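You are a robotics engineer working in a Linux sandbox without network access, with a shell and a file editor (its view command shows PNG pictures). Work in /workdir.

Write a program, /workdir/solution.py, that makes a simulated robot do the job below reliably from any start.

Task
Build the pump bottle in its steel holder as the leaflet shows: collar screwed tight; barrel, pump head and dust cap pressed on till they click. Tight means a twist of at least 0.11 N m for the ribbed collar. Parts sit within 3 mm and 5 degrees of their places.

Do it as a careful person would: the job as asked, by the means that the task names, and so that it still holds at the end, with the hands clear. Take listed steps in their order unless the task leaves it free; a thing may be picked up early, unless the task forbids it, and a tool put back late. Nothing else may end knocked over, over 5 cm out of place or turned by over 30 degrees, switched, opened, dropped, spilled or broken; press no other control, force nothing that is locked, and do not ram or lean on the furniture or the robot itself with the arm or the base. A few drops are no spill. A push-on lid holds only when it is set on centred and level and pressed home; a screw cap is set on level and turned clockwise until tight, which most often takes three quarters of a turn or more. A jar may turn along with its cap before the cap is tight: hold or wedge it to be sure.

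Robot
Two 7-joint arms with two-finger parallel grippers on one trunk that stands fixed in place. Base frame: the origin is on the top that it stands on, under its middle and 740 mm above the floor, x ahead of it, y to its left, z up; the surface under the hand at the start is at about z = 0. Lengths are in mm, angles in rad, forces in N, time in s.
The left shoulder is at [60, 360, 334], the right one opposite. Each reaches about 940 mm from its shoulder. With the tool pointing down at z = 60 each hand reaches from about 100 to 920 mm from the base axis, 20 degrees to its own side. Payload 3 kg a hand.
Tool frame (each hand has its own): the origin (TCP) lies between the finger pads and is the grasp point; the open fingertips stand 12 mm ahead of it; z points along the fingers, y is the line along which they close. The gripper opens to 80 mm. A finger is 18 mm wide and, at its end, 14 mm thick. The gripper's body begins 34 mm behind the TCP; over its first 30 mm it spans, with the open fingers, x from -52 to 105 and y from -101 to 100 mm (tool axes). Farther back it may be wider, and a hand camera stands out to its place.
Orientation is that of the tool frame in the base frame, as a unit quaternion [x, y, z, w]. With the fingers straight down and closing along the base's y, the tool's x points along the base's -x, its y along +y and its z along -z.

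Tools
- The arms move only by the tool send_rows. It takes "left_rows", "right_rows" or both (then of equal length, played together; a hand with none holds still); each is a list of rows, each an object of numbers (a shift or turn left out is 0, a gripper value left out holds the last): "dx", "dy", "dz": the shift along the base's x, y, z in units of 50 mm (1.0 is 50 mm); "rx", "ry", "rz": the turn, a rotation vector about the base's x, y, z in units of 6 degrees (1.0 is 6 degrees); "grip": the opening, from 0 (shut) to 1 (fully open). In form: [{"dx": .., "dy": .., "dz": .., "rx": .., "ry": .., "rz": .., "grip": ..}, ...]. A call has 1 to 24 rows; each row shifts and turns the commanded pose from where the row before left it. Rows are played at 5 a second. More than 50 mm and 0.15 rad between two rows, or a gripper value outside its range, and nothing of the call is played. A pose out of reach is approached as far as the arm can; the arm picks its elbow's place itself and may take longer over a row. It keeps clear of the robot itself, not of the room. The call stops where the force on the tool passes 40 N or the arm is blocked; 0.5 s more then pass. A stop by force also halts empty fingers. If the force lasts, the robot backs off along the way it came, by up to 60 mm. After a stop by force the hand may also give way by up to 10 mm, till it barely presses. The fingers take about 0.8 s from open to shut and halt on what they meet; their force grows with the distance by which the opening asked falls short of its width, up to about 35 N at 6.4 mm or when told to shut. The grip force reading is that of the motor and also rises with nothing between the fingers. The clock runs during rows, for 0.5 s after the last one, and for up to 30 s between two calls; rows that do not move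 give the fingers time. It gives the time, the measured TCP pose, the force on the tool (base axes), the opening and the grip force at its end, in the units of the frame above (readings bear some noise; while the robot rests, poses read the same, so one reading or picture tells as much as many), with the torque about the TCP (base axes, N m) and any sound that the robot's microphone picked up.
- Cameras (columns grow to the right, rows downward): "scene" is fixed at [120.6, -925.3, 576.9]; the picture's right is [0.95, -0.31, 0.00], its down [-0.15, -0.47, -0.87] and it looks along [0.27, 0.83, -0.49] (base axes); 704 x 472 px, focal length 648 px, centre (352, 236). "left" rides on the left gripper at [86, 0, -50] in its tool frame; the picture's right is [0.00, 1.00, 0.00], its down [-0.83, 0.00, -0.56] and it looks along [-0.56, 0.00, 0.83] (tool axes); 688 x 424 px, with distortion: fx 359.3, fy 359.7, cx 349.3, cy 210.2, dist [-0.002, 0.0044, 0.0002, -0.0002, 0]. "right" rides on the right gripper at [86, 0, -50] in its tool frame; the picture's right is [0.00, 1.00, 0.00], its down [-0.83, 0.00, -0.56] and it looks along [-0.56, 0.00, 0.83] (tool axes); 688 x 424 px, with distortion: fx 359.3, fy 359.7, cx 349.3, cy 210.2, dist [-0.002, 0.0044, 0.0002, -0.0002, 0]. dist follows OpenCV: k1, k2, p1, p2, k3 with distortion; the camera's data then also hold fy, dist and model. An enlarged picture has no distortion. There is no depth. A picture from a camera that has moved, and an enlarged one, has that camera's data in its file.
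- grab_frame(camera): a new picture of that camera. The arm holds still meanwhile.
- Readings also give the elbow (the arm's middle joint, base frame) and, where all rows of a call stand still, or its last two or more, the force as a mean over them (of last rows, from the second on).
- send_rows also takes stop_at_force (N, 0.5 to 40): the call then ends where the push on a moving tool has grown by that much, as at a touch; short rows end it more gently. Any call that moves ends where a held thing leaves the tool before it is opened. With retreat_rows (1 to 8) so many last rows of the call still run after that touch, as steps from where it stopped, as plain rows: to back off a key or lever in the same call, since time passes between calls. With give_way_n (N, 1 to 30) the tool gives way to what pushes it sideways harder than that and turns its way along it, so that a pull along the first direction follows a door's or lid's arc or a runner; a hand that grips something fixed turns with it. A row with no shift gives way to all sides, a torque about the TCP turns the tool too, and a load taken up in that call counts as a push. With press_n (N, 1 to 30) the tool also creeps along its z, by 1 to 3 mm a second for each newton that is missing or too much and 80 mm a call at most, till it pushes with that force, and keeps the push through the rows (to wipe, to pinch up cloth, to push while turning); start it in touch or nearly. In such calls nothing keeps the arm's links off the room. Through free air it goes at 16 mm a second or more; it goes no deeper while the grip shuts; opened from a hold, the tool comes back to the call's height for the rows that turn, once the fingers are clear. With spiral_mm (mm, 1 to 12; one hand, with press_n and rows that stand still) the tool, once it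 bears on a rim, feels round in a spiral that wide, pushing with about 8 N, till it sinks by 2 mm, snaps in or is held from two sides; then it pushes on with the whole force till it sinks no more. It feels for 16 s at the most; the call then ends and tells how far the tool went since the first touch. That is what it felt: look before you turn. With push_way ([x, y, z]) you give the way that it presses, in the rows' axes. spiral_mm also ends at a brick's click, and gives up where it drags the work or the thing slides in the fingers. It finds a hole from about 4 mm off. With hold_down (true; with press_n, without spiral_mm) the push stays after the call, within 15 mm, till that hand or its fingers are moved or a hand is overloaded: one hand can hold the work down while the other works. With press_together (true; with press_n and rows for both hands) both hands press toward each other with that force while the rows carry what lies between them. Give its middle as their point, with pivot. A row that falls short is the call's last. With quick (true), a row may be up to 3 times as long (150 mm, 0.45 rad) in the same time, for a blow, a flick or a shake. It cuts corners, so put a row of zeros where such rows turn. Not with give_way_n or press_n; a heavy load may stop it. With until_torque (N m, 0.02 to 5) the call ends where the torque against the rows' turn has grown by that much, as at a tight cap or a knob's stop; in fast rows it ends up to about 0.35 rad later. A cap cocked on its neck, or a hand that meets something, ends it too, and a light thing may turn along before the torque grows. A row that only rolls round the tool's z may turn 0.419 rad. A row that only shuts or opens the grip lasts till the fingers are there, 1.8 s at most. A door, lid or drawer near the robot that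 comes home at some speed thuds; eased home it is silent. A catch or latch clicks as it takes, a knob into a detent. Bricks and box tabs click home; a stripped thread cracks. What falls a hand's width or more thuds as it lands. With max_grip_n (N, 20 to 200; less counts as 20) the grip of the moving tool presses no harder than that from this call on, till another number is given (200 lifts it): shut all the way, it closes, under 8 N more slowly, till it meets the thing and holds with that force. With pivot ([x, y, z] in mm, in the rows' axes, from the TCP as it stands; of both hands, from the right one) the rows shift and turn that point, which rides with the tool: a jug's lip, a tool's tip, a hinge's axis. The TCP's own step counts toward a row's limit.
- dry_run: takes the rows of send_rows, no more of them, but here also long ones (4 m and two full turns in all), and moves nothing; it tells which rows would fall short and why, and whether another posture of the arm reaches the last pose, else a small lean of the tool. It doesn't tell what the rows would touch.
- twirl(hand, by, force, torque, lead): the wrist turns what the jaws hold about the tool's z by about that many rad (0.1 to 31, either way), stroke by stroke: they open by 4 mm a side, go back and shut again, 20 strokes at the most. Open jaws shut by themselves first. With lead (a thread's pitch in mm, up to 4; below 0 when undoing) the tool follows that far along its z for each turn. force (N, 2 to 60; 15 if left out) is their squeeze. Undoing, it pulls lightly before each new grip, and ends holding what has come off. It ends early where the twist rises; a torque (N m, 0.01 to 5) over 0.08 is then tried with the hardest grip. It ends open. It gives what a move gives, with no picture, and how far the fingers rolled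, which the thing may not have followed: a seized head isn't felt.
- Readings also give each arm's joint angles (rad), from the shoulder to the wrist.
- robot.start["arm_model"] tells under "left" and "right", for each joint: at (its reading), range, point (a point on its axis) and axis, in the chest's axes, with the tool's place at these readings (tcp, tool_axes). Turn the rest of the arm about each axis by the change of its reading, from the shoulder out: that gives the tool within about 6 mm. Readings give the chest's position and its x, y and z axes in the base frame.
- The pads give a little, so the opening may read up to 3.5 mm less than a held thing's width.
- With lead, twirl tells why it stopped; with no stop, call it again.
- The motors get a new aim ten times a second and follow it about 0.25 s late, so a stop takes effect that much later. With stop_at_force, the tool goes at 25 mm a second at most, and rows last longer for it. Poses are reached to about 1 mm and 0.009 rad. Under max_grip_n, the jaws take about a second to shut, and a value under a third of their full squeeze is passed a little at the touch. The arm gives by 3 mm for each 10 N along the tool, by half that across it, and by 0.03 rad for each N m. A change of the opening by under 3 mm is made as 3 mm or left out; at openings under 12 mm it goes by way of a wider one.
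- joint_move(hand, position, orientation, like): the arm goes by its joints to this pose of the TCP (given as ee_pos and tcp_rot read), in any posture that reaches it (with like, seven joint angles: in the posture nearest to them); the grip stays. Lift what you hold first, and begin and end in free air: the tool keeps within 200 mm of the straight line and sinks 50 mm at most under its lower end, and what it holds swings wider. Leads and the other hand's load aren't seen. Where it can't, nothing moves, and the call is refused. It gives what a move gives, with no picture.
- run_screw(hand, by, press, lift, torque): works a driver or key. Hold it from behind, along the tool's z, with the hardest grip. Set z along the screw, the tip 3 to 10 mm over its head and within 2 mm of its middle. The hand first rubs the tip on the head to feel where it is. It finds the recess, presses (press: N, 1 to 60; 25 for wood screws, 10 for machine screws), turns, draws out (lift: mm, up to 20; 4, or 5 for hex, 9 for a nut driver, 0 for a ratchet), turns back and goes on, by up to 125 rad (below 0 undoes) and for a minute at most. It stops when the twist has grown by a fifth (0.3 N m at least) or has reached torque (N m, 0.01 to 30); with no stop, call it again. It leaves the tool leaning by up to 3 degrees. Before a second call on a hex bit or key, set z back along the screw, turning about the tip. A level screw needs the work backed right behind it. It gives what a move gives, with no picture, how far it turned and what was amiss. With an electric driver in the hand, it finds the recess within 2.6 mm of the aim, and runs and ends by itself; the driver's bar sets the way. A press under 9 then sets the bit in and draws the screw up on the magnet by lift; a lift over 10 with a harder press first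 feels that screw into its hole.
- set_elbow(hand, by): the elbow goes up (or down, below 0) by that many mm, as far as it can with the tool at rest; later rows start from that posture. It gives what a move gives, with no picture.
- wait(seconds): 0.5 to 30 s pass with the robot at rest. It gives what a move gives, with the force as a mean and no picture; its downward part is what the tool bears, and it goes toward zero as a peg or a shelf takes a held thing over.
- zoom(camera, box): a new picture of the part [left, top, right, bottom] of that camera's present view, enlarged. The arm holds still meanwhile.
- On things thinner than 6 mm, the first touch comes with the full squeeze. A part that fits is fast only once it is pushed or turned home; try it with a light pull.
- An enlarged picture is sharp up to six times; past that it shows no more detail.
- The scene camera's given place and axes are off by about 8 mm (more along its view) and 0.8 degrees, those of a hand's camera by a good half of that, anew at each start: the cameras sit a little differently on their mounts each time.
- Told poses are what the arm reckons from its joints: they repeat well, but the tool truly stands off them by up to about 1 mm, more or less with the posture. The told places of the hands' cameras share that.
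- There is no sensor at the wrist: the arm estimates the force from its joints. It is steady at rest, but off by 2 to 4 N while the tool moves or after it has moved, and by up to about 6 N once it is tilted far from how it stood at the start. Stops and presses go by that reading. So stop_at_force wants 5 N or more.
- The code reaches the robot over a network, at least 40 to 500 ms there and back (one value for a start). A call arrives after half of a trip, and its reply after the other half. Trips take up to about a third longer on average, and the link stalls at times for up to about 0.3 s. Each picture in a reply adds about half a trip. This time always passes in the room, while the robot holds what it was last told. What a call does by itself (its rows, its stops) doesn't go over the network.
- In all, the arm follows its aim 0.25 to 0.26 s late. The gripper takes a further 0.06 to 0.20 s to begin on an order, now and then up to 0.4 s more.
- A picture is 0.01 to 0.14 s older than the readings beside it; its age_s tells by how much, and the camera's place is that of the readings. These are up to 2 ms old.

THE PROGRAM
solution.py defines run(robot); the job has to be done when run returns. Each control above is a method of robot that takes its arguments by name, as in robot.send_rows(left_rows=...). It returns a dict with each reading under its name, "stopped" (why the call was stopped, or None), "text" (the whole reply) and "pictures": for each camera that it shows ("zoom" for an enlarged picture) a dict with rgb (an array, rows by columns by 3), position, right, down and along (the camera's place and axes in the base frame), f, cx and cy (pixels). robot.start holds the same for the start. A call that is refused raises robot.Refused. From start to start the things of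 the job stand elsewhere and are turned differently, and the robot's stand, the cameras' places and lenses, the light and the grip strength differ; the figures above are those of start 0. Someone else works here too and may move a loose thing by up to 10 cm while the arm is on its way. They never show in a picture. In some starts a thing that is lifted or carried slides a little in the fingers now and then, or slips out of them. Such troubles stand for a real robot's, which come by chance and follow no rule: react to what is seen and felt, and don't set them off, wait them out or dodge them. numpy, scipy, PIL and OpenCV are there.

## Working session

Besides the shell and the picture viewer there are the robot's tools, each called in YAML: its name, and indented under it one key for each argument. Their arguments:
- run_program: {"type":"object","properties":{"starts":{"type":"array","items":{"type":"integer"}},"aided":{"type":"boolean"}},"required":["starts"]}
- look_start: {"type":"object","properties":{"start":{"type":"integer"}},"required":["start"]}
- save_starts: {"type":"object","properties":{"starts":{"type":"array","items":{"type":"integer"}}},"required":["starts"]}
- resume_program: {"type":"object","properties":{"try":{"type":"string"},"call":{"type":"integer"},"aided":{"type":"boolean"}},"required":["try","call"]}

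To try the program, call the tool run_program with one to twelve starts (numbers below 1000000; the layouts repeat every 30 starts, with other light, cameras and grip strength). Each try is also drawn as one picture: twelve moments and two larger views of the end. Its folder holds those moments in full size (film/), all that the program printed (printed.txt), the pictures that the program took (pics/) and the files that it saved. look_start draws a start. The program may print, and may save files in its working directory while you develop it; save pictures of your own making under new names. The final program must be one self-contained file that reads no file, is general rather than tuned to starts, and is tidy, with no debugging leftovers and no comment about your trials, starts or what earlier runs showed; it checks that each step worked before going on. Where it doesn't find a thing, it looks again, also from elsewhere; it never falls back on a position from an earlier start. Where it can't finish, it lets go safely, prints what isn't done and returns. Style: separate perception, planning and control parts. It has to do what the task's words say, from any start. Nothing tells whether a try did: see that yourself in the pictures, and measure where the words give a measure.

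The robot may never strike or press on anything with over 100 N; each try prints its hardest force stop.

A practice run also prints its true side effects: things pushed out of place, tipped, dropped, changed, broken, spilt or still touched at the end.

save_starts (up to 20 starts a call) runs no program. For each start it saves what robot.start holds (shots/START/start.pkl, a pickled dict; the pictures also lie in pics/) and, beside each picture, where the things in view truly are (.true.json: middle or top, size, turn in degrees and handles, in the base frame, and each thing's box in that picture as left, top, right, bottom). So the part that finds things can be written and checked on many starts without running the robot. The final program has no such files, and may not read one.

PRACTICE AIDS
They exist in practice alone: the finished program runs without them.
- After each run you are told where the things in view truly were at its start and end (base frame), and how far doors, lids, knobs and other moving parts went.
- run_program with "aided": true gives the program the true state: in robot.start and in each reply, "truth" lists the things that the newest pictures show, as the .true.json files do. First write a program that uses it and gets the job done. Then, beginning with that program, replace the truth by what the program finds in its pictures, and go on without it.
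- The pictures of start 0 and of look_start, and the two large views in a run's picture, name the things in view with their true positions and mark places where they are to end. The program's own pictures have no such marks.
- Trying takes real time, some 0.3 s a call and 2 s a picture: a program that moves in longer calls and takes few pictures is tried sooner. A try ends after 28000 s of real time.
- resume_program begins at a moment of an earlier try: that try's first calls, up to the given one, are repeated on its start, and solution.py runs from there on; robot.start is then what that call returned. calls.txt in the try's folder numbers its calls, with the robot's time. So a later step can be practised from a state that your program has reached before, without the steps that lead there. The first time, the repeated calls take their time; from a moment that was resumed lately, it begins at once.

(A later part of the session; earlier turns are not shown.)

View /tmp/m.png

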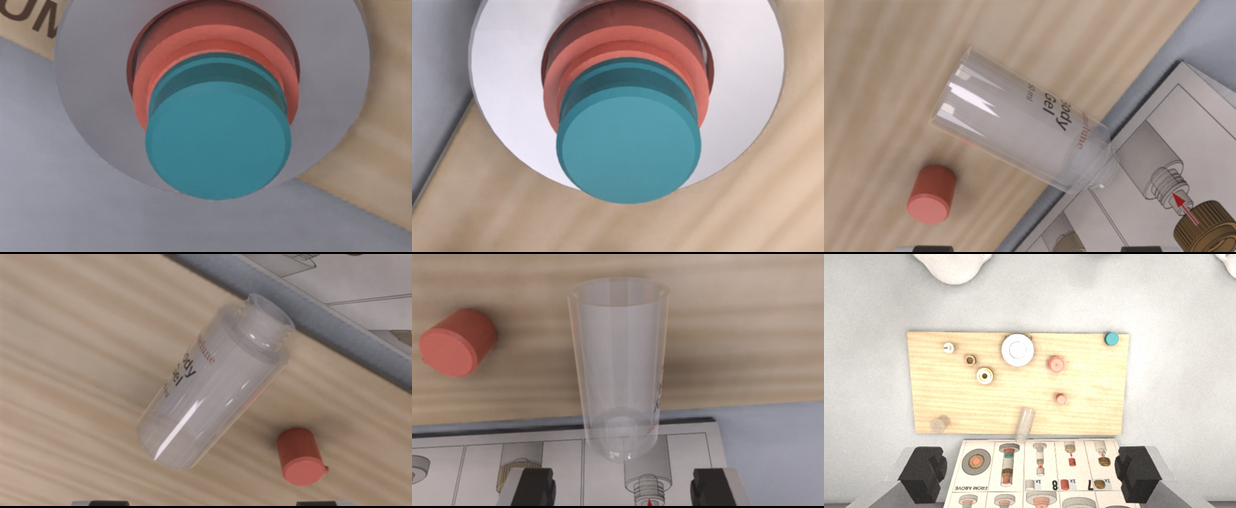

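```bash
cd /workdir && wc -l src/*.py && cat build.sh && cat dev/sub.py && cat dev/tail.py
```

```text
   175 src/00_parts.py
   516 src/10_perception.py
   682 src/20_planning.py
   750 src/30_control.py
  2123 total
#!/bin/bash
# build.sh [dev [resume-state [experiment]]]
cd /workdir; cat src/*.py > solution.py
if [ "$1" = dev ]; then cat dev/tail.py >> solution.py; echo "RESUME='$2'" >> solution.py; [ -n "$3" ] && cat $3 >> solution.py; fi
python -m py_compile solution.py && python -m pyflakes solution.py 2>/dev/null; wc -l solution.py
def sub(f,a,b,n=1):
    f={'k':'/workdir/src/00_parts.py','v':'/workdir/src/10_perception.py','p':'/workdir/src/20_planning.py','c':'/workdir/src/30_control.py','t':'/workdir/dev/tail.py'}.get(f,f)
    s=open(f).read(); assert s.count(a)>=1,(f,a); assert n!=1 or s.count(a)==1,(f,a,s.count(a)); open(f,'w').write(s.replace(a,b))
def between(f,a,b,new):
    f={'k':'/workdir/src/00_parts.py','v':'/workdir/src/10_perception.py','p':'/workdir/src/20_planning.py','c':'/workdir/src/30_control.py','t':'/workdir/dev/tail.py'}.get(f,f)
    s=open(f).read(); assert s.count(a)==1,(a,s.count(a)); i=s.index(a); j=s.index(b,i); open(f,'w').write(s[:i]+new+s[j:])


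# ---- DEV
import pickle, sys, time, traceback
np.set_printoptions(precision=2, suppress=True, linewidth=220)
NAMES={HOLDER:'steel bottle holder',FOOT:'bottle foot',PISTON:'piston',BARREL:'frosted barrel',PUMP:'pump',COLLAR:'ribbed collar',HEAD:'pump head',CAP:'dust cap'}
DEV={'truth':{}, 'n':0, 'views':[], 'calls':0}
_call=Link.call
def call(self,name,**a):
    t0=time.time(); think=t0-DEV.get('t1',t0)
    try: r=_call(self,name,**a)
    except Setback as e:
        print(DEV['calls'],0,0,'REFUSED',a.get('hand'),np.round(a.get('position',0)),np.round(a.get('like',0),2),str(e)[:260],file=open('log.txt','a')); raise
    DEV['calls']+=1; DEV['t1']=time.time(); DEV['think']=DEV.get('think',0)+think
    if r.get('truth'):
        DEV['truth'].update({t['name']:t for t in r['truth']})
        y=[(DEV['truth'][k]['yaw'] if k in DEV['truth'] else 0) for k in ('steel bottle holder','frosted barrel','ribbed collar')]+list(DEV['truth'].get('steel bottle holder',{}).get('centre',[0,0]))[:2]
        if y!=DEV.get('y'): DEV['y']=y; print('   yaws',DEV['calls'],y)
    extra=[k+':'+str(v) for k,v in r.items() if not k.startswith(('left_','right_','chest','clock','stopped','text','pictures','truth','arm_model','every row','stops so far','left joints allow','right joints allow','taken')) and 'times; it has' not in k]
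    extra=[e[:170] for e in extra]
    with open('log.txt','a') as f:
        s=a.get('hand') or a.get('camera') or ('left' if 'left_rows' in a else 'right'); R=self.readings
        if s not in('left','right'): s='left'
        P=Pose.of(R[s+'_ee_pos'],Rotation.from_quat(R[s+'_tcp_rot']).as_matrix())
        print(DEV['calls'],R['clock'],'%.0f/%.0f'%(think,DEV['t1']-t0),name,s,len(a.get(s+'_rows',[])),{k:v for k,v in a.items() if not k.endswith('rows') and k in('press_n','stop_at_force','spiral_mm','max_grip_n')} or '',P.position,'%.1f %.1f %.1f'%(P.yaw,P.tilt,P.roll),R[s+'_force'],R[s+'_opening'],'q'+','.join('%.1f'%q for q in R[s+'_joint angles']) if name in('send_rows','joint_move') else '',(r.get('stopped') or '')[:60],extra or '',file=f)
    if any('lean' in e or 'thud' in e for e in extra): print('   !!',DEV['calls'],extra)
    return r
Link.call=call
_view=Arm.view
def view(self,picture):
    v=_view(self,picture); DEV['views'].append(dict(pic=picture,side=self.side,view=v,pose=self.pose,opening=self.opening)); del DEV['views'][:-2]; return v
Arm.view=view
def note(self,tag,*a):
    if a and isinstance(a[0],Thing):
        old,seen,x=a; t=DEV['truth'].get(NAMES.get(old.kind)); n=2 if tag=='examine' else 1
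        print('   #%d'%DEV['n'],DEV['calls'],tag,old.kind.name,seen.base,'d',seen.base-old.base,'l%.1f s%.2f x%.2f'%(seen.lean,seen.score,x),('err %s'%(seen.middle-t['centre']) if t else ''))
        vs=DEV['views'][-n:]
        pickle.dump(dict(tag=tag,kind=old.kind.name,old=(old.base,old.axis),seen=(seen.base,seen.axis,seen.score),truth=t,pics=[(v['pic'],v['view'].hidden,v['pose'].position,v['pose'].axes,v['opening']) for v in vs],mount=vars(vs[0]['view'].mount).copy(),board=vars(self.world.board)),open('fit%03d.pkl'%DEV['n'],'wb')); DEV['n']+=1
    else: print('   ',DEV['calls'],tag,*a)
Watch.note=note
def dump(b,name):
    w=b.world
    pickle.dump(dict(calls=DEV['calls'],board=w.board and vars(w.board),leaflet=w.leaflet and vars(w.leaflet),built=(len(w.mounted),len(w.reached),b.finished),things={k.name:(t.base,t.axis,t.score) for k,t in w.things.items()},mounts={s:(vars(a.mount),a.calibrated) for s,a in b.arms.items()}),open(name,'wb'))
def restore(b,name):
    d=pickle.load(open(name,'rb')); w=b.world; K={k.name:k for k in STEPS+(HOLDER,RING)}; DEV['calls']=d['calls']
    w.board=Board(**d['board']); w.leaflet=Leaflet(**d['leaflet']); w.mounted,w.reached,b.finished=STEPS[:d['built'][0]],STEPS[:d['built'][1]],d['built'][2]; w.things={K[n]:Thing(K[n],*t) for n,t in d['things'].items()}
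    for s,(m,c) in d['mounts'].items(): b.arms[s].mount=Mount(**m); b.arms[s].calibrated=c
_install=Builder.install
def install(self,kind):
    dump(self,'state_%s_%d.pkl'%(kind.name,DEV['calls'])); print('--',kind.name,'call',DEV['calls'],'clock',self.link.readings['clock'],'real %.0f'%(time.time()-DEV['t0']),flush=True); return _install(self,kind)
Builder.install=install
_tighten=Builder.tighten
def tighten(self):
    dump(self,'state_tighten_%d.pkl'%DEV['calls']); return _tighten(self)
Builder.tighten=tighten
_survey=Watch.survey
def survey(self,*a):
    try: return _survey(self,*a)
    finally:
        m=self.arms['left'].mount; print('   survey',m.shift,np.degrees(m.turn),m.grey,' '.join('%s %s l%d s%.2f'%(k.name[:3],t.middle.round().astype(int),t.lean,t.score) for k,t in self.world.things.items()))
Watch.survey=survey
def run(robot):
    DEV['t0']=time.time()
    if RESUME:
        s0=pickle.load(open(RESUME.rsplit('/',1)[0]+'/start.pkl','rb')); robot.start={**s0,**{k:v for k,v in robot.start.items() if k!='pictures'}}
    pickle.dump(robot.start,open('start.pkl','wb'))
    b=Builder(robot)
    if RESUME:
        restore(b,RESUME); ts=b.take_stock; b.take_stock=lambda thorough:setattr(b,'take_stock',ts)
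    out=sys.stdout; sys.stdout=open('out.txt','w',1)
    try: b.build()
    except Exception: traceback.print_exc(file=sys.stdout)
    print('end call',DEV['calls'],'clock',b.link.readings['clock'],'real %.0f think %.0f rss %d'%(time.time()-DEV['t0'],DEV['think'],__import__('resource').getrusage(0).ru_maxrss/1024)); sys.stdout=out
    print(''.join(l for l in open('out.txt') if l.startswith(('Setback','Not done','The bottle is','end call','Traceback')) or 'Error' in l))
```

```bash
cd /workdir && cat src/00_parts.py && sed -n 1,420p src/10_perception.py
```

```text
"""Builds the pump bottle in its steel holder.

The file has four parts: the kit (what the parts look like and how they go together),
perception, planning and control. Lengths are in mm and forces in N. Every part is a solid
of revolution, so its pose is the middle of its base and the direction of its axis.
"""
from contextlib import suppress
from dataclasses import dataclass, field, replace
from functools import cached_property, partial
from itertools import combinations, islice, permutations, product

import cv2
import numpy as np
from scipy.optimize import least_squares
from scipy.spatial import cKDTree
from scipy.spatial.transform import Rotation

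X, Y, UP = np.eye(3)
BOARD_TOP = 9.0


def unit(v):
    v = np.asarray(v, float)
    return v / np.maximum(np.linalg.norm(v, axis=-1, keepdims=True), 1e-9)


def square_to(axis):
    return unit(np.cross(axis, X if abs(axis[0]) < 0.7 else Y))


def angle_between(a, b):
    return np.degrees(np.arccos(np.clip(unit(a) @ unit(b), -1, 1)))


def heading(angle):
    """The level unit vector that points the given number of degrees to the left of ahead."""
    return np.array([np.cos(np.radians(angle)), np.sin(np.radians(angle)), 0.0])


def bearing(v):
    return float(np.degrees(np.arctan2(v[1], v[0])))


def wrap(angle):
    return (angle + 180.0) % 360.0 - 180.0


def level_distance(a, b):
    return float(np.hypot(a[0] - b[0], a[1] - b[1]))


# ======================================================================================
# The kit
# ======================================================================================

@dataclass(frozen=True)
class Kind:
    name: str
    profile: tuple          # half section as (radius, height) corners
    tint: tuple             # (log red/green, log blue/green) against a neutral grey
    clear: bool = False     # whether one can see through it
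    seat: float = 0.0       # height of its base over the holder's base once it is in place
    hold: float = 0.0       # height of the grasp point over its base, from straight above
    waist: float = 0.0      # the same for a slanted grasp
    width: float = 0.0      # its width between the pads
    rest: float = 0.0       # how far over its seat it stands before it is pressed or screwed
    least_score: float = 0.15   # the share of its outline that close views show at least

    @cached_property
    def height(self):
        return max(h for _, h in self.profile)

    @cached_property
    def radius(self):
        return max(r for r, _ in self.profile)

    @property
    def girth(self):
        return 2 * self.radius

    @cached_property
    def least_width(self):
        """The narrowest place that the pads may close on."""
        return 2 * min(r for r, _, _ in self.drums if r > 5)

    @cached_property
    def footing(self):
        """The radius of the rim that it stands on."""
        return max(r for r, h in self.profile if h == 0)

    def depth(self, axes):
        """How far its lowest point lies under its base when it points along each of the axes."""
        r, h = np.array(self.profile).T
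        return (r * np.hypot(axes[..., :1], axes[..., 1:2]) - h * axes[..., 2:]).max(-1)

    @cached_property
    def drums(self):
        """Cylinders (radius, bottom, top) that enclose it together."""
        levels, drums = sorted({h for _, h in self.profile}), []
        sides = list(zip(self.profile, self.profile[1:] + self.profile[:1]))
        for low, high in zip(levels, levels[1:]):
            r = max(max(a[0], b[0]) for a, b in sides if min(a[1], b[1]) <= low < max(a[1], b[1]))
            if drums and abs(drums[-1][0] - r) < 1.5:
                r, low = max(r, drums[-1][0]), drums.pop()[1]
            drums.append((r, low, high))
        return drums


GREY, WOOD, BROWN = (0.02, -0.03), (0.12, -0.19), (0.2, -0.36)
SALMON, TEAL, GOLD = (0.5, -0.14), (-0.6, 0.03), (0.27, -0.62)

HOLDER = Kind("holder", ((0, 0), (40, 0), (40, 17), (39, 18), (22, 18), (20.7, 16.7), (20.7, 10),
                         (0, 10)), GREY)
RING = Kind("ring", ((8, 0), (14, 0), (14, 14), (8, 14)), BROWN, least_score=0.12)
FOOT = Kind("foot", ((0, 0), (20, 0), (20, 18.2), (16.4, 18.2), (16.4, 23.2), (15.2, 24.4),
                     (2.4, 24.4), (2.4, 28.2), (1.5, 29.3), (0, 29.3)), SALMON,
            seat=10, hold=23, waist=13, width=40, least_score=0.2)
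PISTON = Kind("piston", ((0, 6), (3, 6), (3, 1.2), (4.2, 0), (16, 0), (16, 13.4), (14.6, 15),
                         (0, 15)), TEAL,
              seat=34, hold=15, waist=8, width=32, least_score=0.2)
BARREL = Kind("barrel", ((16.7, 0), (20, 0), (20, 77.2), (19.2, 78), (12.5, 78), (12.5, 90),
                         (9.4, 90), (8.5, 89), (8.5, 74), (16.7, 74)), GREY, clear=True,
              seat=28, hold=78, waist=60, width=40, rest=4.5, least_score=0.13)
PUMP = Kind("pump", ((0, 0), (7, 0), (7.8, 2.5), (7.8, 20), (12.1, 20), (12.1, 22.7), (7, 22.7),
                     (7, 33.3), (6.2, 34.3), (2.5, 34.3), (2.5, 45.3), (1.7, 46.2), (0, 46.2)), GREY,
            seat=98, hold=37, waist=31, width=14, least_score=0.19)
COLLAR = Kind("collar", ((13, 0), (20, 0), (20, 17.3), (16.6, 17.3), (16.6, 23), (15.8, 23.9),
                         (12.8, 23.9), (12.8, 17.3), (7.6, 17.3), (7.6, 15.3), (13, 15.3)), GOLD,
              seat=106, hold=17, waist=11, width=40, rest=4.5, least_score=0.17)
HEAD = Kind("head", ((0, 16), (2.7, 16), (2.7, 0), (12, 0), (12, 24.4), (10.6, 26), (0, 26)), SALMON,
            seat=127.5, hold=22, waist=14, width=24, rest=5.5, least_score=0.2)
CAP = Kind("cap", ((17, 0), (20, 0), (20, 34.5), (18.6, 36), (0, 36), (0, 33), (17, 33)), GREY, clear=True,
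           seat=124, hold=33, waist=21, width=40, rest=1.0, least_score=0.15)

STEPS = (FOOT, PISTON, BARREL, PUMP, COLLAR, HEAD, CAP)
THREAD_PITCH = 3.0
TIGHT = 0.11                # N m


@dataclass
class Thing:
    """A part at a pose, with the score (0 to 1) by which the pictures support it."""
    kind: Kind
    base: np.ndarray
    axis: np.ndarray = field(default_factory=UP.copy)
    score: float = 0.0

    def at(self, height):
        return self.base + height * self.axis

    @property
    def middle(self):
        return self.at(self.kind.height / 2)

    @property
    def lean(self):
        return float(angle_between(self.axis, UP))

    def distance(self, points):
        """From the part's outside to the points; below 0 within it."""
        offset = points - self.base
        along = offset @ self.axis
        aside = np.sqrt(np.maximum((offset ** 2).sum(-1) - along ** 2, 0))
        gaps = [(aside - max(r, 5.0), np.maximum(low - along, along - high))
                for r, low, high in self.kind.drums]
        return np.min([np.hypot(np.maximum(a, 0), np.maximum(b, 0)) + np.minimum(np.maximum(a, b), 0)
                       for a, b in gaps], 0)

    def skin(self):
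        """Points on the part's outside."""
        first = square_to(self.axis)
        angles = np.radians(np.arange(0, 360, 22.5))[:, None]
        ring = np.cos(angles) * first + np.sin(angles) * np.cross(self.axis, first)
        return np.vstack([self.at(h) + r * ring for r, low, high in self.kind.drums
                          for h in np.linspace(low, high, int((high - low) / 10) + 2)])
# ======================================================================================
# Perception
# ======================================================================================

EDGE_BINS = 8
EDGE_UNIT = 120


@dataclass
class Mount:
    """What is learnt about a hand camera: its error on the mount and its colour cast."""
    shift: np.ndarray = field(default_factory=lambda: np.zeros(3))
    turn: np.ndarray = field(default_factory=lambda: np.zeros(3))
    grey: np.ndarray = field(default_factory=lambda: np.zeros(2))

    def correct(self, centre, axes):
        """The true centre and axes (rows: right, down, along) for the told ones."""
        return centre + self.shift @ axes, Rotation.from_rotvec(self.turn).as_matrix() @ axes


class View:
    """One picture with its camera. `hidden` lists convex bodies that stand in the way."""

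    def __init__(self, picture, mount, hidden=(), board=None):
        self.rgb, self.mount, self.hidden = np.asarray(picture["rgb"]), mount, hidden
        self.f, self.middle = picture["f"], np.array([picture["cx"], picture["cy"]])
        if picture.get("dist") is not None:
            cx, cy = self.middle
            lens = np.array([[self.f, 0, cx], [0, picture.get("fy", self.f), cy], [0, 0, 1]])
            plain = np.array([[self.f, 0, cx], [0, self.f, cy], [0, 0, 1]])
            maps = cv2.initUndistortRectifyMap(lens, np.asarray(picture["dist"], float), None,
                                               plain, self.rgb.shape[1::-1], cv2.CV_32FC1)
            self.rgb = cv2.remap(self.rgb, *maps, cv2.INTER_CUBIC, borderMode=cv2.BORDER_REPLICATE)
        u, _, v = np.linalg.svd([picture["right"], picture["down"], picture["along"]])
        self.told = np.asarray(picture["position"], float), u @ v
        self.board, self._edge_maps = board, {}

    @property
    def camera(self):
        return self.mount.correct(*self.told)

    def project(self, points):
        centre, axes = self.camera
        local = (points - centre) @ axes.T
        return self.f * local[..., :2] / np.maximum(local[..., 2:], 1.0) + self.middle

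    def index(self, u, v):
        """Flat pixel numbers; what lies outside falls on the rim, which is never usable."""
        rows, columns = self.rgb.shape[:2]
        return (np.clip(v + 0.5, 0, rows - 1).astype(np.int32) * columns
                + np.clip(u + 0.5, 0, columns - 1).astype(np.int32))

    def sample(self, image, points):
        """The image's values where the points show, and whether they can be seen at all."""
        pixels = self.project(points)
        at = self.index(pixels[..., 0], pixels[..., 1])
        return image.reshape((-1,) + image.shape[2:])[at], self.usable.ravel()[at]

    def behind(self, points):
        """Where the lines of sight through the points meet the level of the board."""
        centre = self.camera[0]
        return centre + (points - centre) * (centre[2] - BOARD_TOP) / np.maximum(centre[2] - points[..., 2:], 1)

    def scale(self, point):
        """Pixels per mm at a point."""
        centre, axes = self.camera
        return self.f / max((point - centre) @ axes[2], 1.0)

    @cached_property
    def usable(self):
        mask = np.zeros(self.rgb.shape[:2], np.uint8)
        mask[3:-3, 3:-3] = 1
        for corners in self.hidden:
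            pixels = np.clip(self.project(corners), -2e4, 2e4).astype(np.int32)
            cv2.fillConvexPoly(mask, cv2.convexHull(pixels), 0)
        return mask.astype(bool)

    @cached_property
    def raw_tint(self):
        log = np.log(cv2.GaussianBlur(self.rgb.astype(np.float32), (0, 0), 1.2) + 2)
        return log[..., ::2] - log[..., 1:2]

    @property
    def tint(self):
        return self.raw_tint - self.mount.grey.astype(np.float32)

    @cached_property
    def edges(self):
        """Thin edges: strength (0 to 1) and direction. Colours are weighed so that what is
        common in the picture, grain and noise, counts least."""
        log = cv2.GaussianBlur(np.log(self.rgb.astype(np.float32) + 8), (0, 0), 1.0)
        gx, gy = (cv2.Sobel(log, cv2.CV_32F, *d).reshape(-1, 3) for d in ((1, 0), (0, 1)))
        common = np.vstack([gx[::7], gy[::7]])
        common = common[np.abs(common).sum(1) > 1e-5]
        kept = common
        for _ in range(4):
            values, vectors = np.linalg.eigh(kept.T @ kept / len(kept) + 1e-6 * np.eye(3))
            whiten = (vectors / np.sqrt(values)).astype(np.float32)
            kept = common[((common @ whiten) ** 2).sum(1) < 9]
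        gx, gy = gx @ whiten, gy @ whiten
        xx, yy, xy = ((a * b).sum(1).reshape(self.rgb.shape[:2])
                      for a, b in ((gx, gx), (gy, gy), (gx, gy)))
        across = 0.5 * np.arctan2(2 * xy, xx - yy)
        size = np.sqrt((xx + yy + np.hypot(xx - yy, 2 * xy)) / 2)
        dx, dy = (np.clip(40 * size * f(across), -3e4, 3e4).astype(np.int16)
                  for f in (np.cos, np.sin))
        thin = cv2.Canny(dx, dy, 100, 140, L2gradient=True) > 0
        return thin * self.usable * size ** 2 / (size ** 2 + 20), across + np.pi / 2

    def edge_map(self, blur):
        """For each direction, how near each pixel is to an edge, less the clutter around."""
        blur = 2 ** (max(round(2 * np.log2(blur)), 0) / 2)
        if blur not in self._edge_maps:
            strength, direction = self.edges
            maps = []
            for k in range(EDGE_BINS):
                agree = np.cos(direction - k * np.pi / EDGE_BINS) ** 16
                near = cv2.GaussianBlur((strength * agree).astype(np.float32), (0, 0), blur)
                near = np.tanh(near * blur * 3.0)
                near -= 0.6 * cv2.blur(near, (int(10 * blur) | 1,) * 2)
                maps.append(np.round(near * EDGE_UNIT).astype(np.int8))
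            self._edge_maps[blur] = np.stack(maps, -1).ravel()
        return self._edge_maps[blur]


class Outline:
    """Points on the rims and flanks of a part, and from which elevations each one shows."""
    ELEVATIONS = np.radians(np.arange(-90, 91, 5))

    def __init__(self, kind, per_rim, step):
        corners = np.array(kind.profile, float)
        rims, rows = [], []
        for r, h in sorted(kind.profile, reverse=True):
            if r > 1.5 * step and all(np.hypot(r - a, h - b) > 0.4 * step for a, b in rims):
                rims.append((r, h))
                n = max(8, int(per_rim * r / kind.radius))
                rows += [(r, h, a, 2 * np.pi * r / n, 0) for a in np.arange(n) * 2 * np.pi / n]
        for (r, low), (r2, high) in zip(corners, np.roll(corners, -1, 0)):
            if r > 0 and abs(r2 - r) < 0.1 and high - low > 2:
                n = int(np.ceil((high - low) / step / 2))
                rows += [(r, low + (k + 0.5) / n * (high - low), side * np.pi / 2,
                          (high - low) / n, 1) for k in range(n) for side in (-1, 1)]
        r, h, angle, length, flank = np.array(rows).T
        cos, sin, rim = np.cos(angle), np.sin(angle), 1 - flank
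        # Weights of: base, axis, toward the camera, sideways and two terms for its nearness.
        self.points = np.array([r ** 0, h, r * cos, r * sin, flank * r ** 2,
                                -flank * sin * r ** 3 / 2], np.float32)
        self.tangents = (np.array([flank, -sin * rim, cos * rim]) * length).astype(np.float32)
        self.shows = np.ones((len(self.ELEVATIONS), len(r)), np.float32)
        solid = np.zeros((400, 400), np.uint8)
        cv2.fillPoly(solid, [np.round(corners * 4).astype(np.int32)], 1)
        solid = cv2.erode(solid, np.ones((3, 3)), borderValue=1)
        solid[0] = 0
        way = np.arange(1.0, 100, 0.7)[:, None]
        for k, e in enumerate(self.ELEVATIONS):
            column = np.clip(4 * np.hypot(r * cos + way * np.cos(e), r * sin), 0, 399).astype(int)
            row = np.clip(4 * (h + way * np.sin(e)), 0, 399).astype(int)
            self.shows[k, solid[row, column].any(0)] = 0.4 if kind.clear else 0.0
        self.centre_height = kind.height / 2

    def trace(self, view, bases, axes):
        """For each pose and point: pixel, direction of the outline, and visible length."""
        centre, turn = view.camera
        base, axis = (bases - centre) @ turn.T, axes @ turn.T
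        sight = -(base + self.centre_height * axis)
        along = (sight * axis).sum(1, keepdims=True)
        off = np.linalg.norm(sight - along * axis, axis=1, keepdims=True)
        toward = (sight - along * axis) / np.maximum(off, 1e-6)
        side, reach = np.cross(axis, toward), np.maximum(off, 45.0)
        frame = np.stack([base, axis, toward, side, toward / reach, side / reach ** 2], -1)
        frame = frame.astype(np.float32).transpose(1, 0, 2)
        (x, y, z), (tx, ty, tz) = frame @ self.points, frame[..., 1:4] @ self.tangents
        z = np.maximum(z, 1)
        x, y = x / z, y / z
        du, dv = tx - x * tz, ty - y * tz
        shows = self.shows[np.round((np.degrees(np.arctan2(along, off)) + 90) / 5).astype(int)[:, 0]]
        return (view.f * x + view.middle[0], view.f * y + view.middle[1], np.arctan2(dv, du),
                shows * np.hypot(du, dv))


class Finder:
    """Finds the pose at which one kind of part agrees best with a set of views."""

    def __init__(self, kind):
        self.kind = kind
        self.rough, self.fine = Outline(kind, 16, 4.0), Outline(kind, 56, 1.2)

    def colour_match(self, tint):
        """1 where a tint may be this part's, 0 where it is the wood's or another part's."""
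        own, wood = np.array(self.kind.tint), np.array(WOOD)
        way = own - wood
        share = (tint - wood) @ way / (way @ way)
        astray = np.abs((tint - wood) @ np.array([way[1], -way[0]])) / np.linalg.norm(way)
        full = 0.4 if self.kind.clear else 0.6
        return (np.clip(2 * share / full - 1, 0, 1)
                * np.clip(2 - astray / (0.04 + 0.15 * np.linalg.norm(way) * np.abs(share)), 0, 1))

    def edge_score(self, views, bases, axes, blur):
        """The share of the visible outline that lies within about `blur` mm of an edge."""
        outline = self.rough if blur > 1.4 else self.fine
        hit, length, whole = np.zeros((3, len(bases)))
        for view in views:
            u, v, direction, weight = outline.trace(view, bases, axes)
            at = view.index(u, v)
            bins = np.round(direction * (EDGE_BINS / np.pi)).astype(np.int32) % EDGE_BINS
            near = view.edge_map(blur * view.scale(bases.mean(0)))[at * EDGE_BINS + bins]
            whole += weight.sum(1) / len(views)
            weight = weight * view.usable.ravel()[at]
            hit += (near * weight).sum(1) / EDGE_UNIT
            length += weight.sum(1)
        return hit / np.maximum(length, whole * min(1.5, 0.4 * len(views)))

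    def colour_score(self, views, bases, axes):
        heights = np.linspace(0.12, 0.8, 6)[:, None] * self.kind.height
        points = bases[:, None] + heights * axes[:, None]
        if self.kind is HOLDER:
            points = bases[:, None] + [31 * heading(angle) + HOLDER.height * UP for angle in range(0, 360, 45)]
        match, count = np.zeros((2, len(bases)))
        for view in views:
            tint, seen = view.sample(view.raw_tint, points)
            worth = seen
            if self.kind.tint == GREY and view.board is not None:
                worth = seen * np.where(view.board.outside(view.behind(points)) < -3, 1.0, 0.2)
            match += (self.colour_match(tint - view.mount.grey) * worth).sum(1)
            count += seen.sum(1)
        return match / np.maximum(count, 3)

    def score(self, views, bases, axes, blur):
        return (self.edge_score(views, bases, axes, blur)
                * (0.3 + 0.7 * self.colour_score(views, bases, axes)))

    def refine(self, views, start, shifts, turns=(), finest=0.25, score=None):
        """Climbs from `start`. `shifts` (mm) and `turns` (changes of the axis) are the
        freedoms, each as long as its expected error."""
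        score = score or self.edge_score
        half = self.kind.height / 2
        moves = np.array([np.r_[s, 0, 0, 0] for s in shifts] + [np.r_[0, 0, 0, t] for t in turns])
        sizes = np.linalg.norm(moves * np.repeat([1, max(half, self.kind.radius)], 3), axis=1)
        moves, spread = moves / sizes[:, None], sizes
        pose, random = np.r_[start.middle, start.axis], np.random.default_rng(0)
        count = 60 * len(moves)
        while True:
            blur = max(0.45 * spread.max(), finest)
            trial = pose + (random.normal(size=(count, len(moves))) * spread) @ moves
            trial[0] = pose
            trial[:, 3:] = unit(trial[:, 3:])
            values = score(views, trial[:, :3] - half * trial[:, 3:], trial[:, 3:], blur)
            best = np.argsort(-values)[:len(moves) + 1]
            close = best[np.abs(trial[best, :3] - trial[best[0], :3]).max(1) < 1.5 * blur]
            pose = trial[close].mean(0)
            pose[3:] = unit(pose[3:])
            if spread.max() < 0.6 * finest:
                return Thing(self.kind, pose[:3] - half * pose[3:], pose[3:], float(values[best[0]]))
            spread = np.minimum(spread, 0.72 * spread.max())

    def slide(self, views, start, error):
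        """Refines the place of a part whose height and axis are known."""
        return self.refine(views, start, (error * X, error * Y))

    def tumble(self, views, start, error, lean, **options):
        """Refines all of the pose."""
        first = square_to(start.axis)
        return self.refine(views, start, error * np.eye(3),
                           (lean * first, lean * np.cross(start.axis, first)), **options)

    def search(self, views, spots, axes, levels):
        """The likeliest poses with the part resting on any of the spots along any of the axes.
        `levels` gives the lowest and the highest ground under a part at each place."""
        kind, found = self.kind, []

        def resting(views, bases, axes, blur):
            low, high = levels(bases + kind.height / 2 * axes, kind.radius)
            lowest = bases[:, 2] - kind.depth(axes)
            astray = np.maximum(np.maximum(low - lowest, lowest - high) - 1.5, 0)
            return self.score(views, bases, axes, blur) * np.exp(-(astray / 4) ** 2)

        for axis in axes:
            bases = spots + kind.depth(axis) * UP - kind.height / 2 * axis * (1, 1, 0)
            values = self.score(views, bases, np.tile(axis, (len(bases), 1)), 2.2)
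            for _ in range(3):
                k = values.argmax()
                found.append(Thing(kind, bases[k], axis, values[k]))
                values[np.linalg.norm(bases - bases[k], axis=1) < 25] = -1
        distinct = []
        for thing in sorted(found, key=lambda thing: -thing.score):
            if thing.score > 0 and all(np.linalg.norm(thing.middle - other.middle) > 15
                                       or thing.axis @ other.axis < 0.7 for other in distinct):
                distinct.append(thing)
        return [self.tumble(views, thing, 3.0, 0.2, finest=0.9, score=resting)
                for thing in distinct[:3 if len(axes) == 1 else 6]]


def match_features(views):
    """Pairs of views, with the rays (in camera axes) of the features that both show."""
    sift, features = cv2.SIFT_create(contrastThreshold=0.02, enable_precise_upscale=True), []
    for view in views:
        points, codes = sift.detectAndCompute(cv2.cvtColor(view.rgb, cv2.COLOR_RGB2GRAY),
                                              view.usable.astype(np.uint8))
        pixels = np.array([p.pt for p in points]).reshape(-1, 2)
        features.append((np.c_[(pixels - view.middle) / view.f, np.ones(len(pixels))], codes))
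    pairs = []
    for i, j in combinations(range(len(views)), 2):
        if min(len(features[i][0]), len(features[j][0])) < 2:
            continue
        good = [(a.queryIdx, a.trainIdx)
                for a, b in cv2.BFMatcher().knnMatch(features[i][1], features[j][1], k=2)
                if a.distance < 0.75 * b.distance]
        if len(good) > 4:
            first, second = np.array(good).T
            pairs.append((views[i], views[j], features[i][0][first], features[j][0][second]))
    return pairs


def triangulate(view_a, view_b, rays_a, rays_b):
    """Where matched rays come nearest to each other, and by how much they miss (mm)."""
    (centre_a, axes_a), (centre_b, axes_b) = view_a.camera, view_b.camera
    a, b, between = unit(rays_a @ axes_a), unit(rays_b @ axes_b), centre_b - centre_a
    normal = np.cross(a, b)
    area = np.maximum(np.linalg.norm(normal, axis=1), 1e-6)
    depth = (np.cross(between, b) * normal).sum(1) / area ** 2
    return centre_a + a * depth[:, None], normal @ between / area


def calibrate(mount, views):
    """Learns the camera's error on its mount by making matched rays meet, and returns the
    points where they do."""
    def sound(pairs, limit):
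        kept = []
        for a, b, rays_a, rays_b in pairs:
            points, miss = triangulate(a, b, rays_a, rays_b)
            good = ((np.abs(miss) < limit) & (points[:, 2] > -30) & (points[:, 2] < 290)
                    & (np.abs(points[:, :2] - (450, -150)) < (400, 600)).all(1))
            if good.sum() > 4:
                kept.append((a, b, rays_a[good], rays_b[good]))
        return kept

    def misses(x):
        mount.shift, mount.turn = x[:3], x[3:] / 400
        return np.concatenate([triangulate(*pair)[1] for pair in pairs] + [x / 10])

    pairs, x = match_features(views), np.r_[mount.shift, 400 * mount.turn]
    for limit in (18.0, 2.5):
        pairs = sound(pairs, limit)
        x = least_squares(misses, x, loss="cauchy", f_scale=limit / 6).x
        misses(x)
    return np.vstack([np.zeros((0, 3))] + [triangulate(*pair)[0] for pair in sound(pairs, 1.5)])


def calibrate_on(mount, views, finder, thing):
    """Learns the camera's error on its mount from an upright part on the board, which all the
    views must show at one place. Returns that part."""
    def misses(x):
        mount.shift, mount.turn = x[:3], x[3:6] / 400
        result = [(x[:6] - first) / 3]
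        for view, sighting, weights in sightings:
            centre, axes = view.camera
            result.append(weights @ (axes @ (np.r_[x[6:], BOARD_TOP] - centre) - sighting))
        return np.concatenate(result)

    first = np.r_[mount.shift, 400 * mount.turn]
    for error in (5.0, 1.5):
        sightings = []
        for view in views:
            centre, axes = view.camera
            ray, scale = unit(thing.base - centre), view.scale(thing.base)
            frame = np.array([square_to(ray), np.cross(ray, square_to(ray)), ray])
            seen = finder.refine([view], thing, error * frame * [[1], [1], [1.5]], finest=0.2)
            distance = np.linalg.norm(seen.base - centre)
            noise = 0.1 + distance / 1000 + np.array([0.15, 0.15, distance / 120]) / scale
            if seen.score > 0.15 and view.sample(view.rgb, thing.skin())[1].mean() > 0.8:
                sightings.append((view, axes @ (seen.base - centre), frame @ axes.T / noise[:, None]))
        x = least_squares(misses, np.r_[mount.shift, 400 * mount.turn, thing.base[:2]], loss="soft_l1").x
        misses(x)
        thing = Thing(thing.kind, np.r_[x[6:], BOARD_TOP])
    return finder.slide(views[-3:], thing, 0.5)


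@dataclass
class Board:
    """The wooden board; `length` is the direction of its long side."""
    middle: np.ndarray
    length: np.ndarray
    half: np.ndarray

    def outside(self, points):
        """Level distance beyond the board's edge (below 0 on the board)."""
        offset = (points - self.middle)[..., :2]
        local = np.abs(np.stack([offset @ self.length[:2], offset @ np.cross(UP, self.length)[:2]], -1))
        return (local - self.half).max(-1)

    def levels(self, points, reach, holder=None):
        """The lowest and the highest ground within `reach` of each point."""
        beyond = self.outside(points)
        low, high = (np.where(beyond < limit, BOARD_TOP, 0.0) for limit in (-reach, reach))
        if holder is not None:
            near = np.linalg.norm((points - holder.base)[..., :2], axis=-1) < HOLDER.radius + reach
            high = np.where(near, holder.base[2] + HOLDER.height, high)
        return low, high


@dataclass
class Leaflet:
    """The leaning leaflet: the middle of its lower edge, the normal of its face, its size."""
    foot: np.ndarray
    normal: np.ndarray
    half_width: float
    height: float = 270.0

    def distance(self, points):
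        offset = points - self.foot
        aside = np.abs(offset @ unit(np.cross(UP, self.normal))) - self.half_width
        return np.maximum(np.maximum(offset @ self.normal, aside), points[..., 2] - self.height)


def table_grid(step):
    """Points that cover the part of the table within the arms' reach, at the board's height."""
    x, y = np.meshgrid(np.arange(70, 760, step), np.arange(-760, 440, step), indexing="ij")
    return np.stack([x, y, np.full(x.shape, BOARD_TOP)], -1)
```

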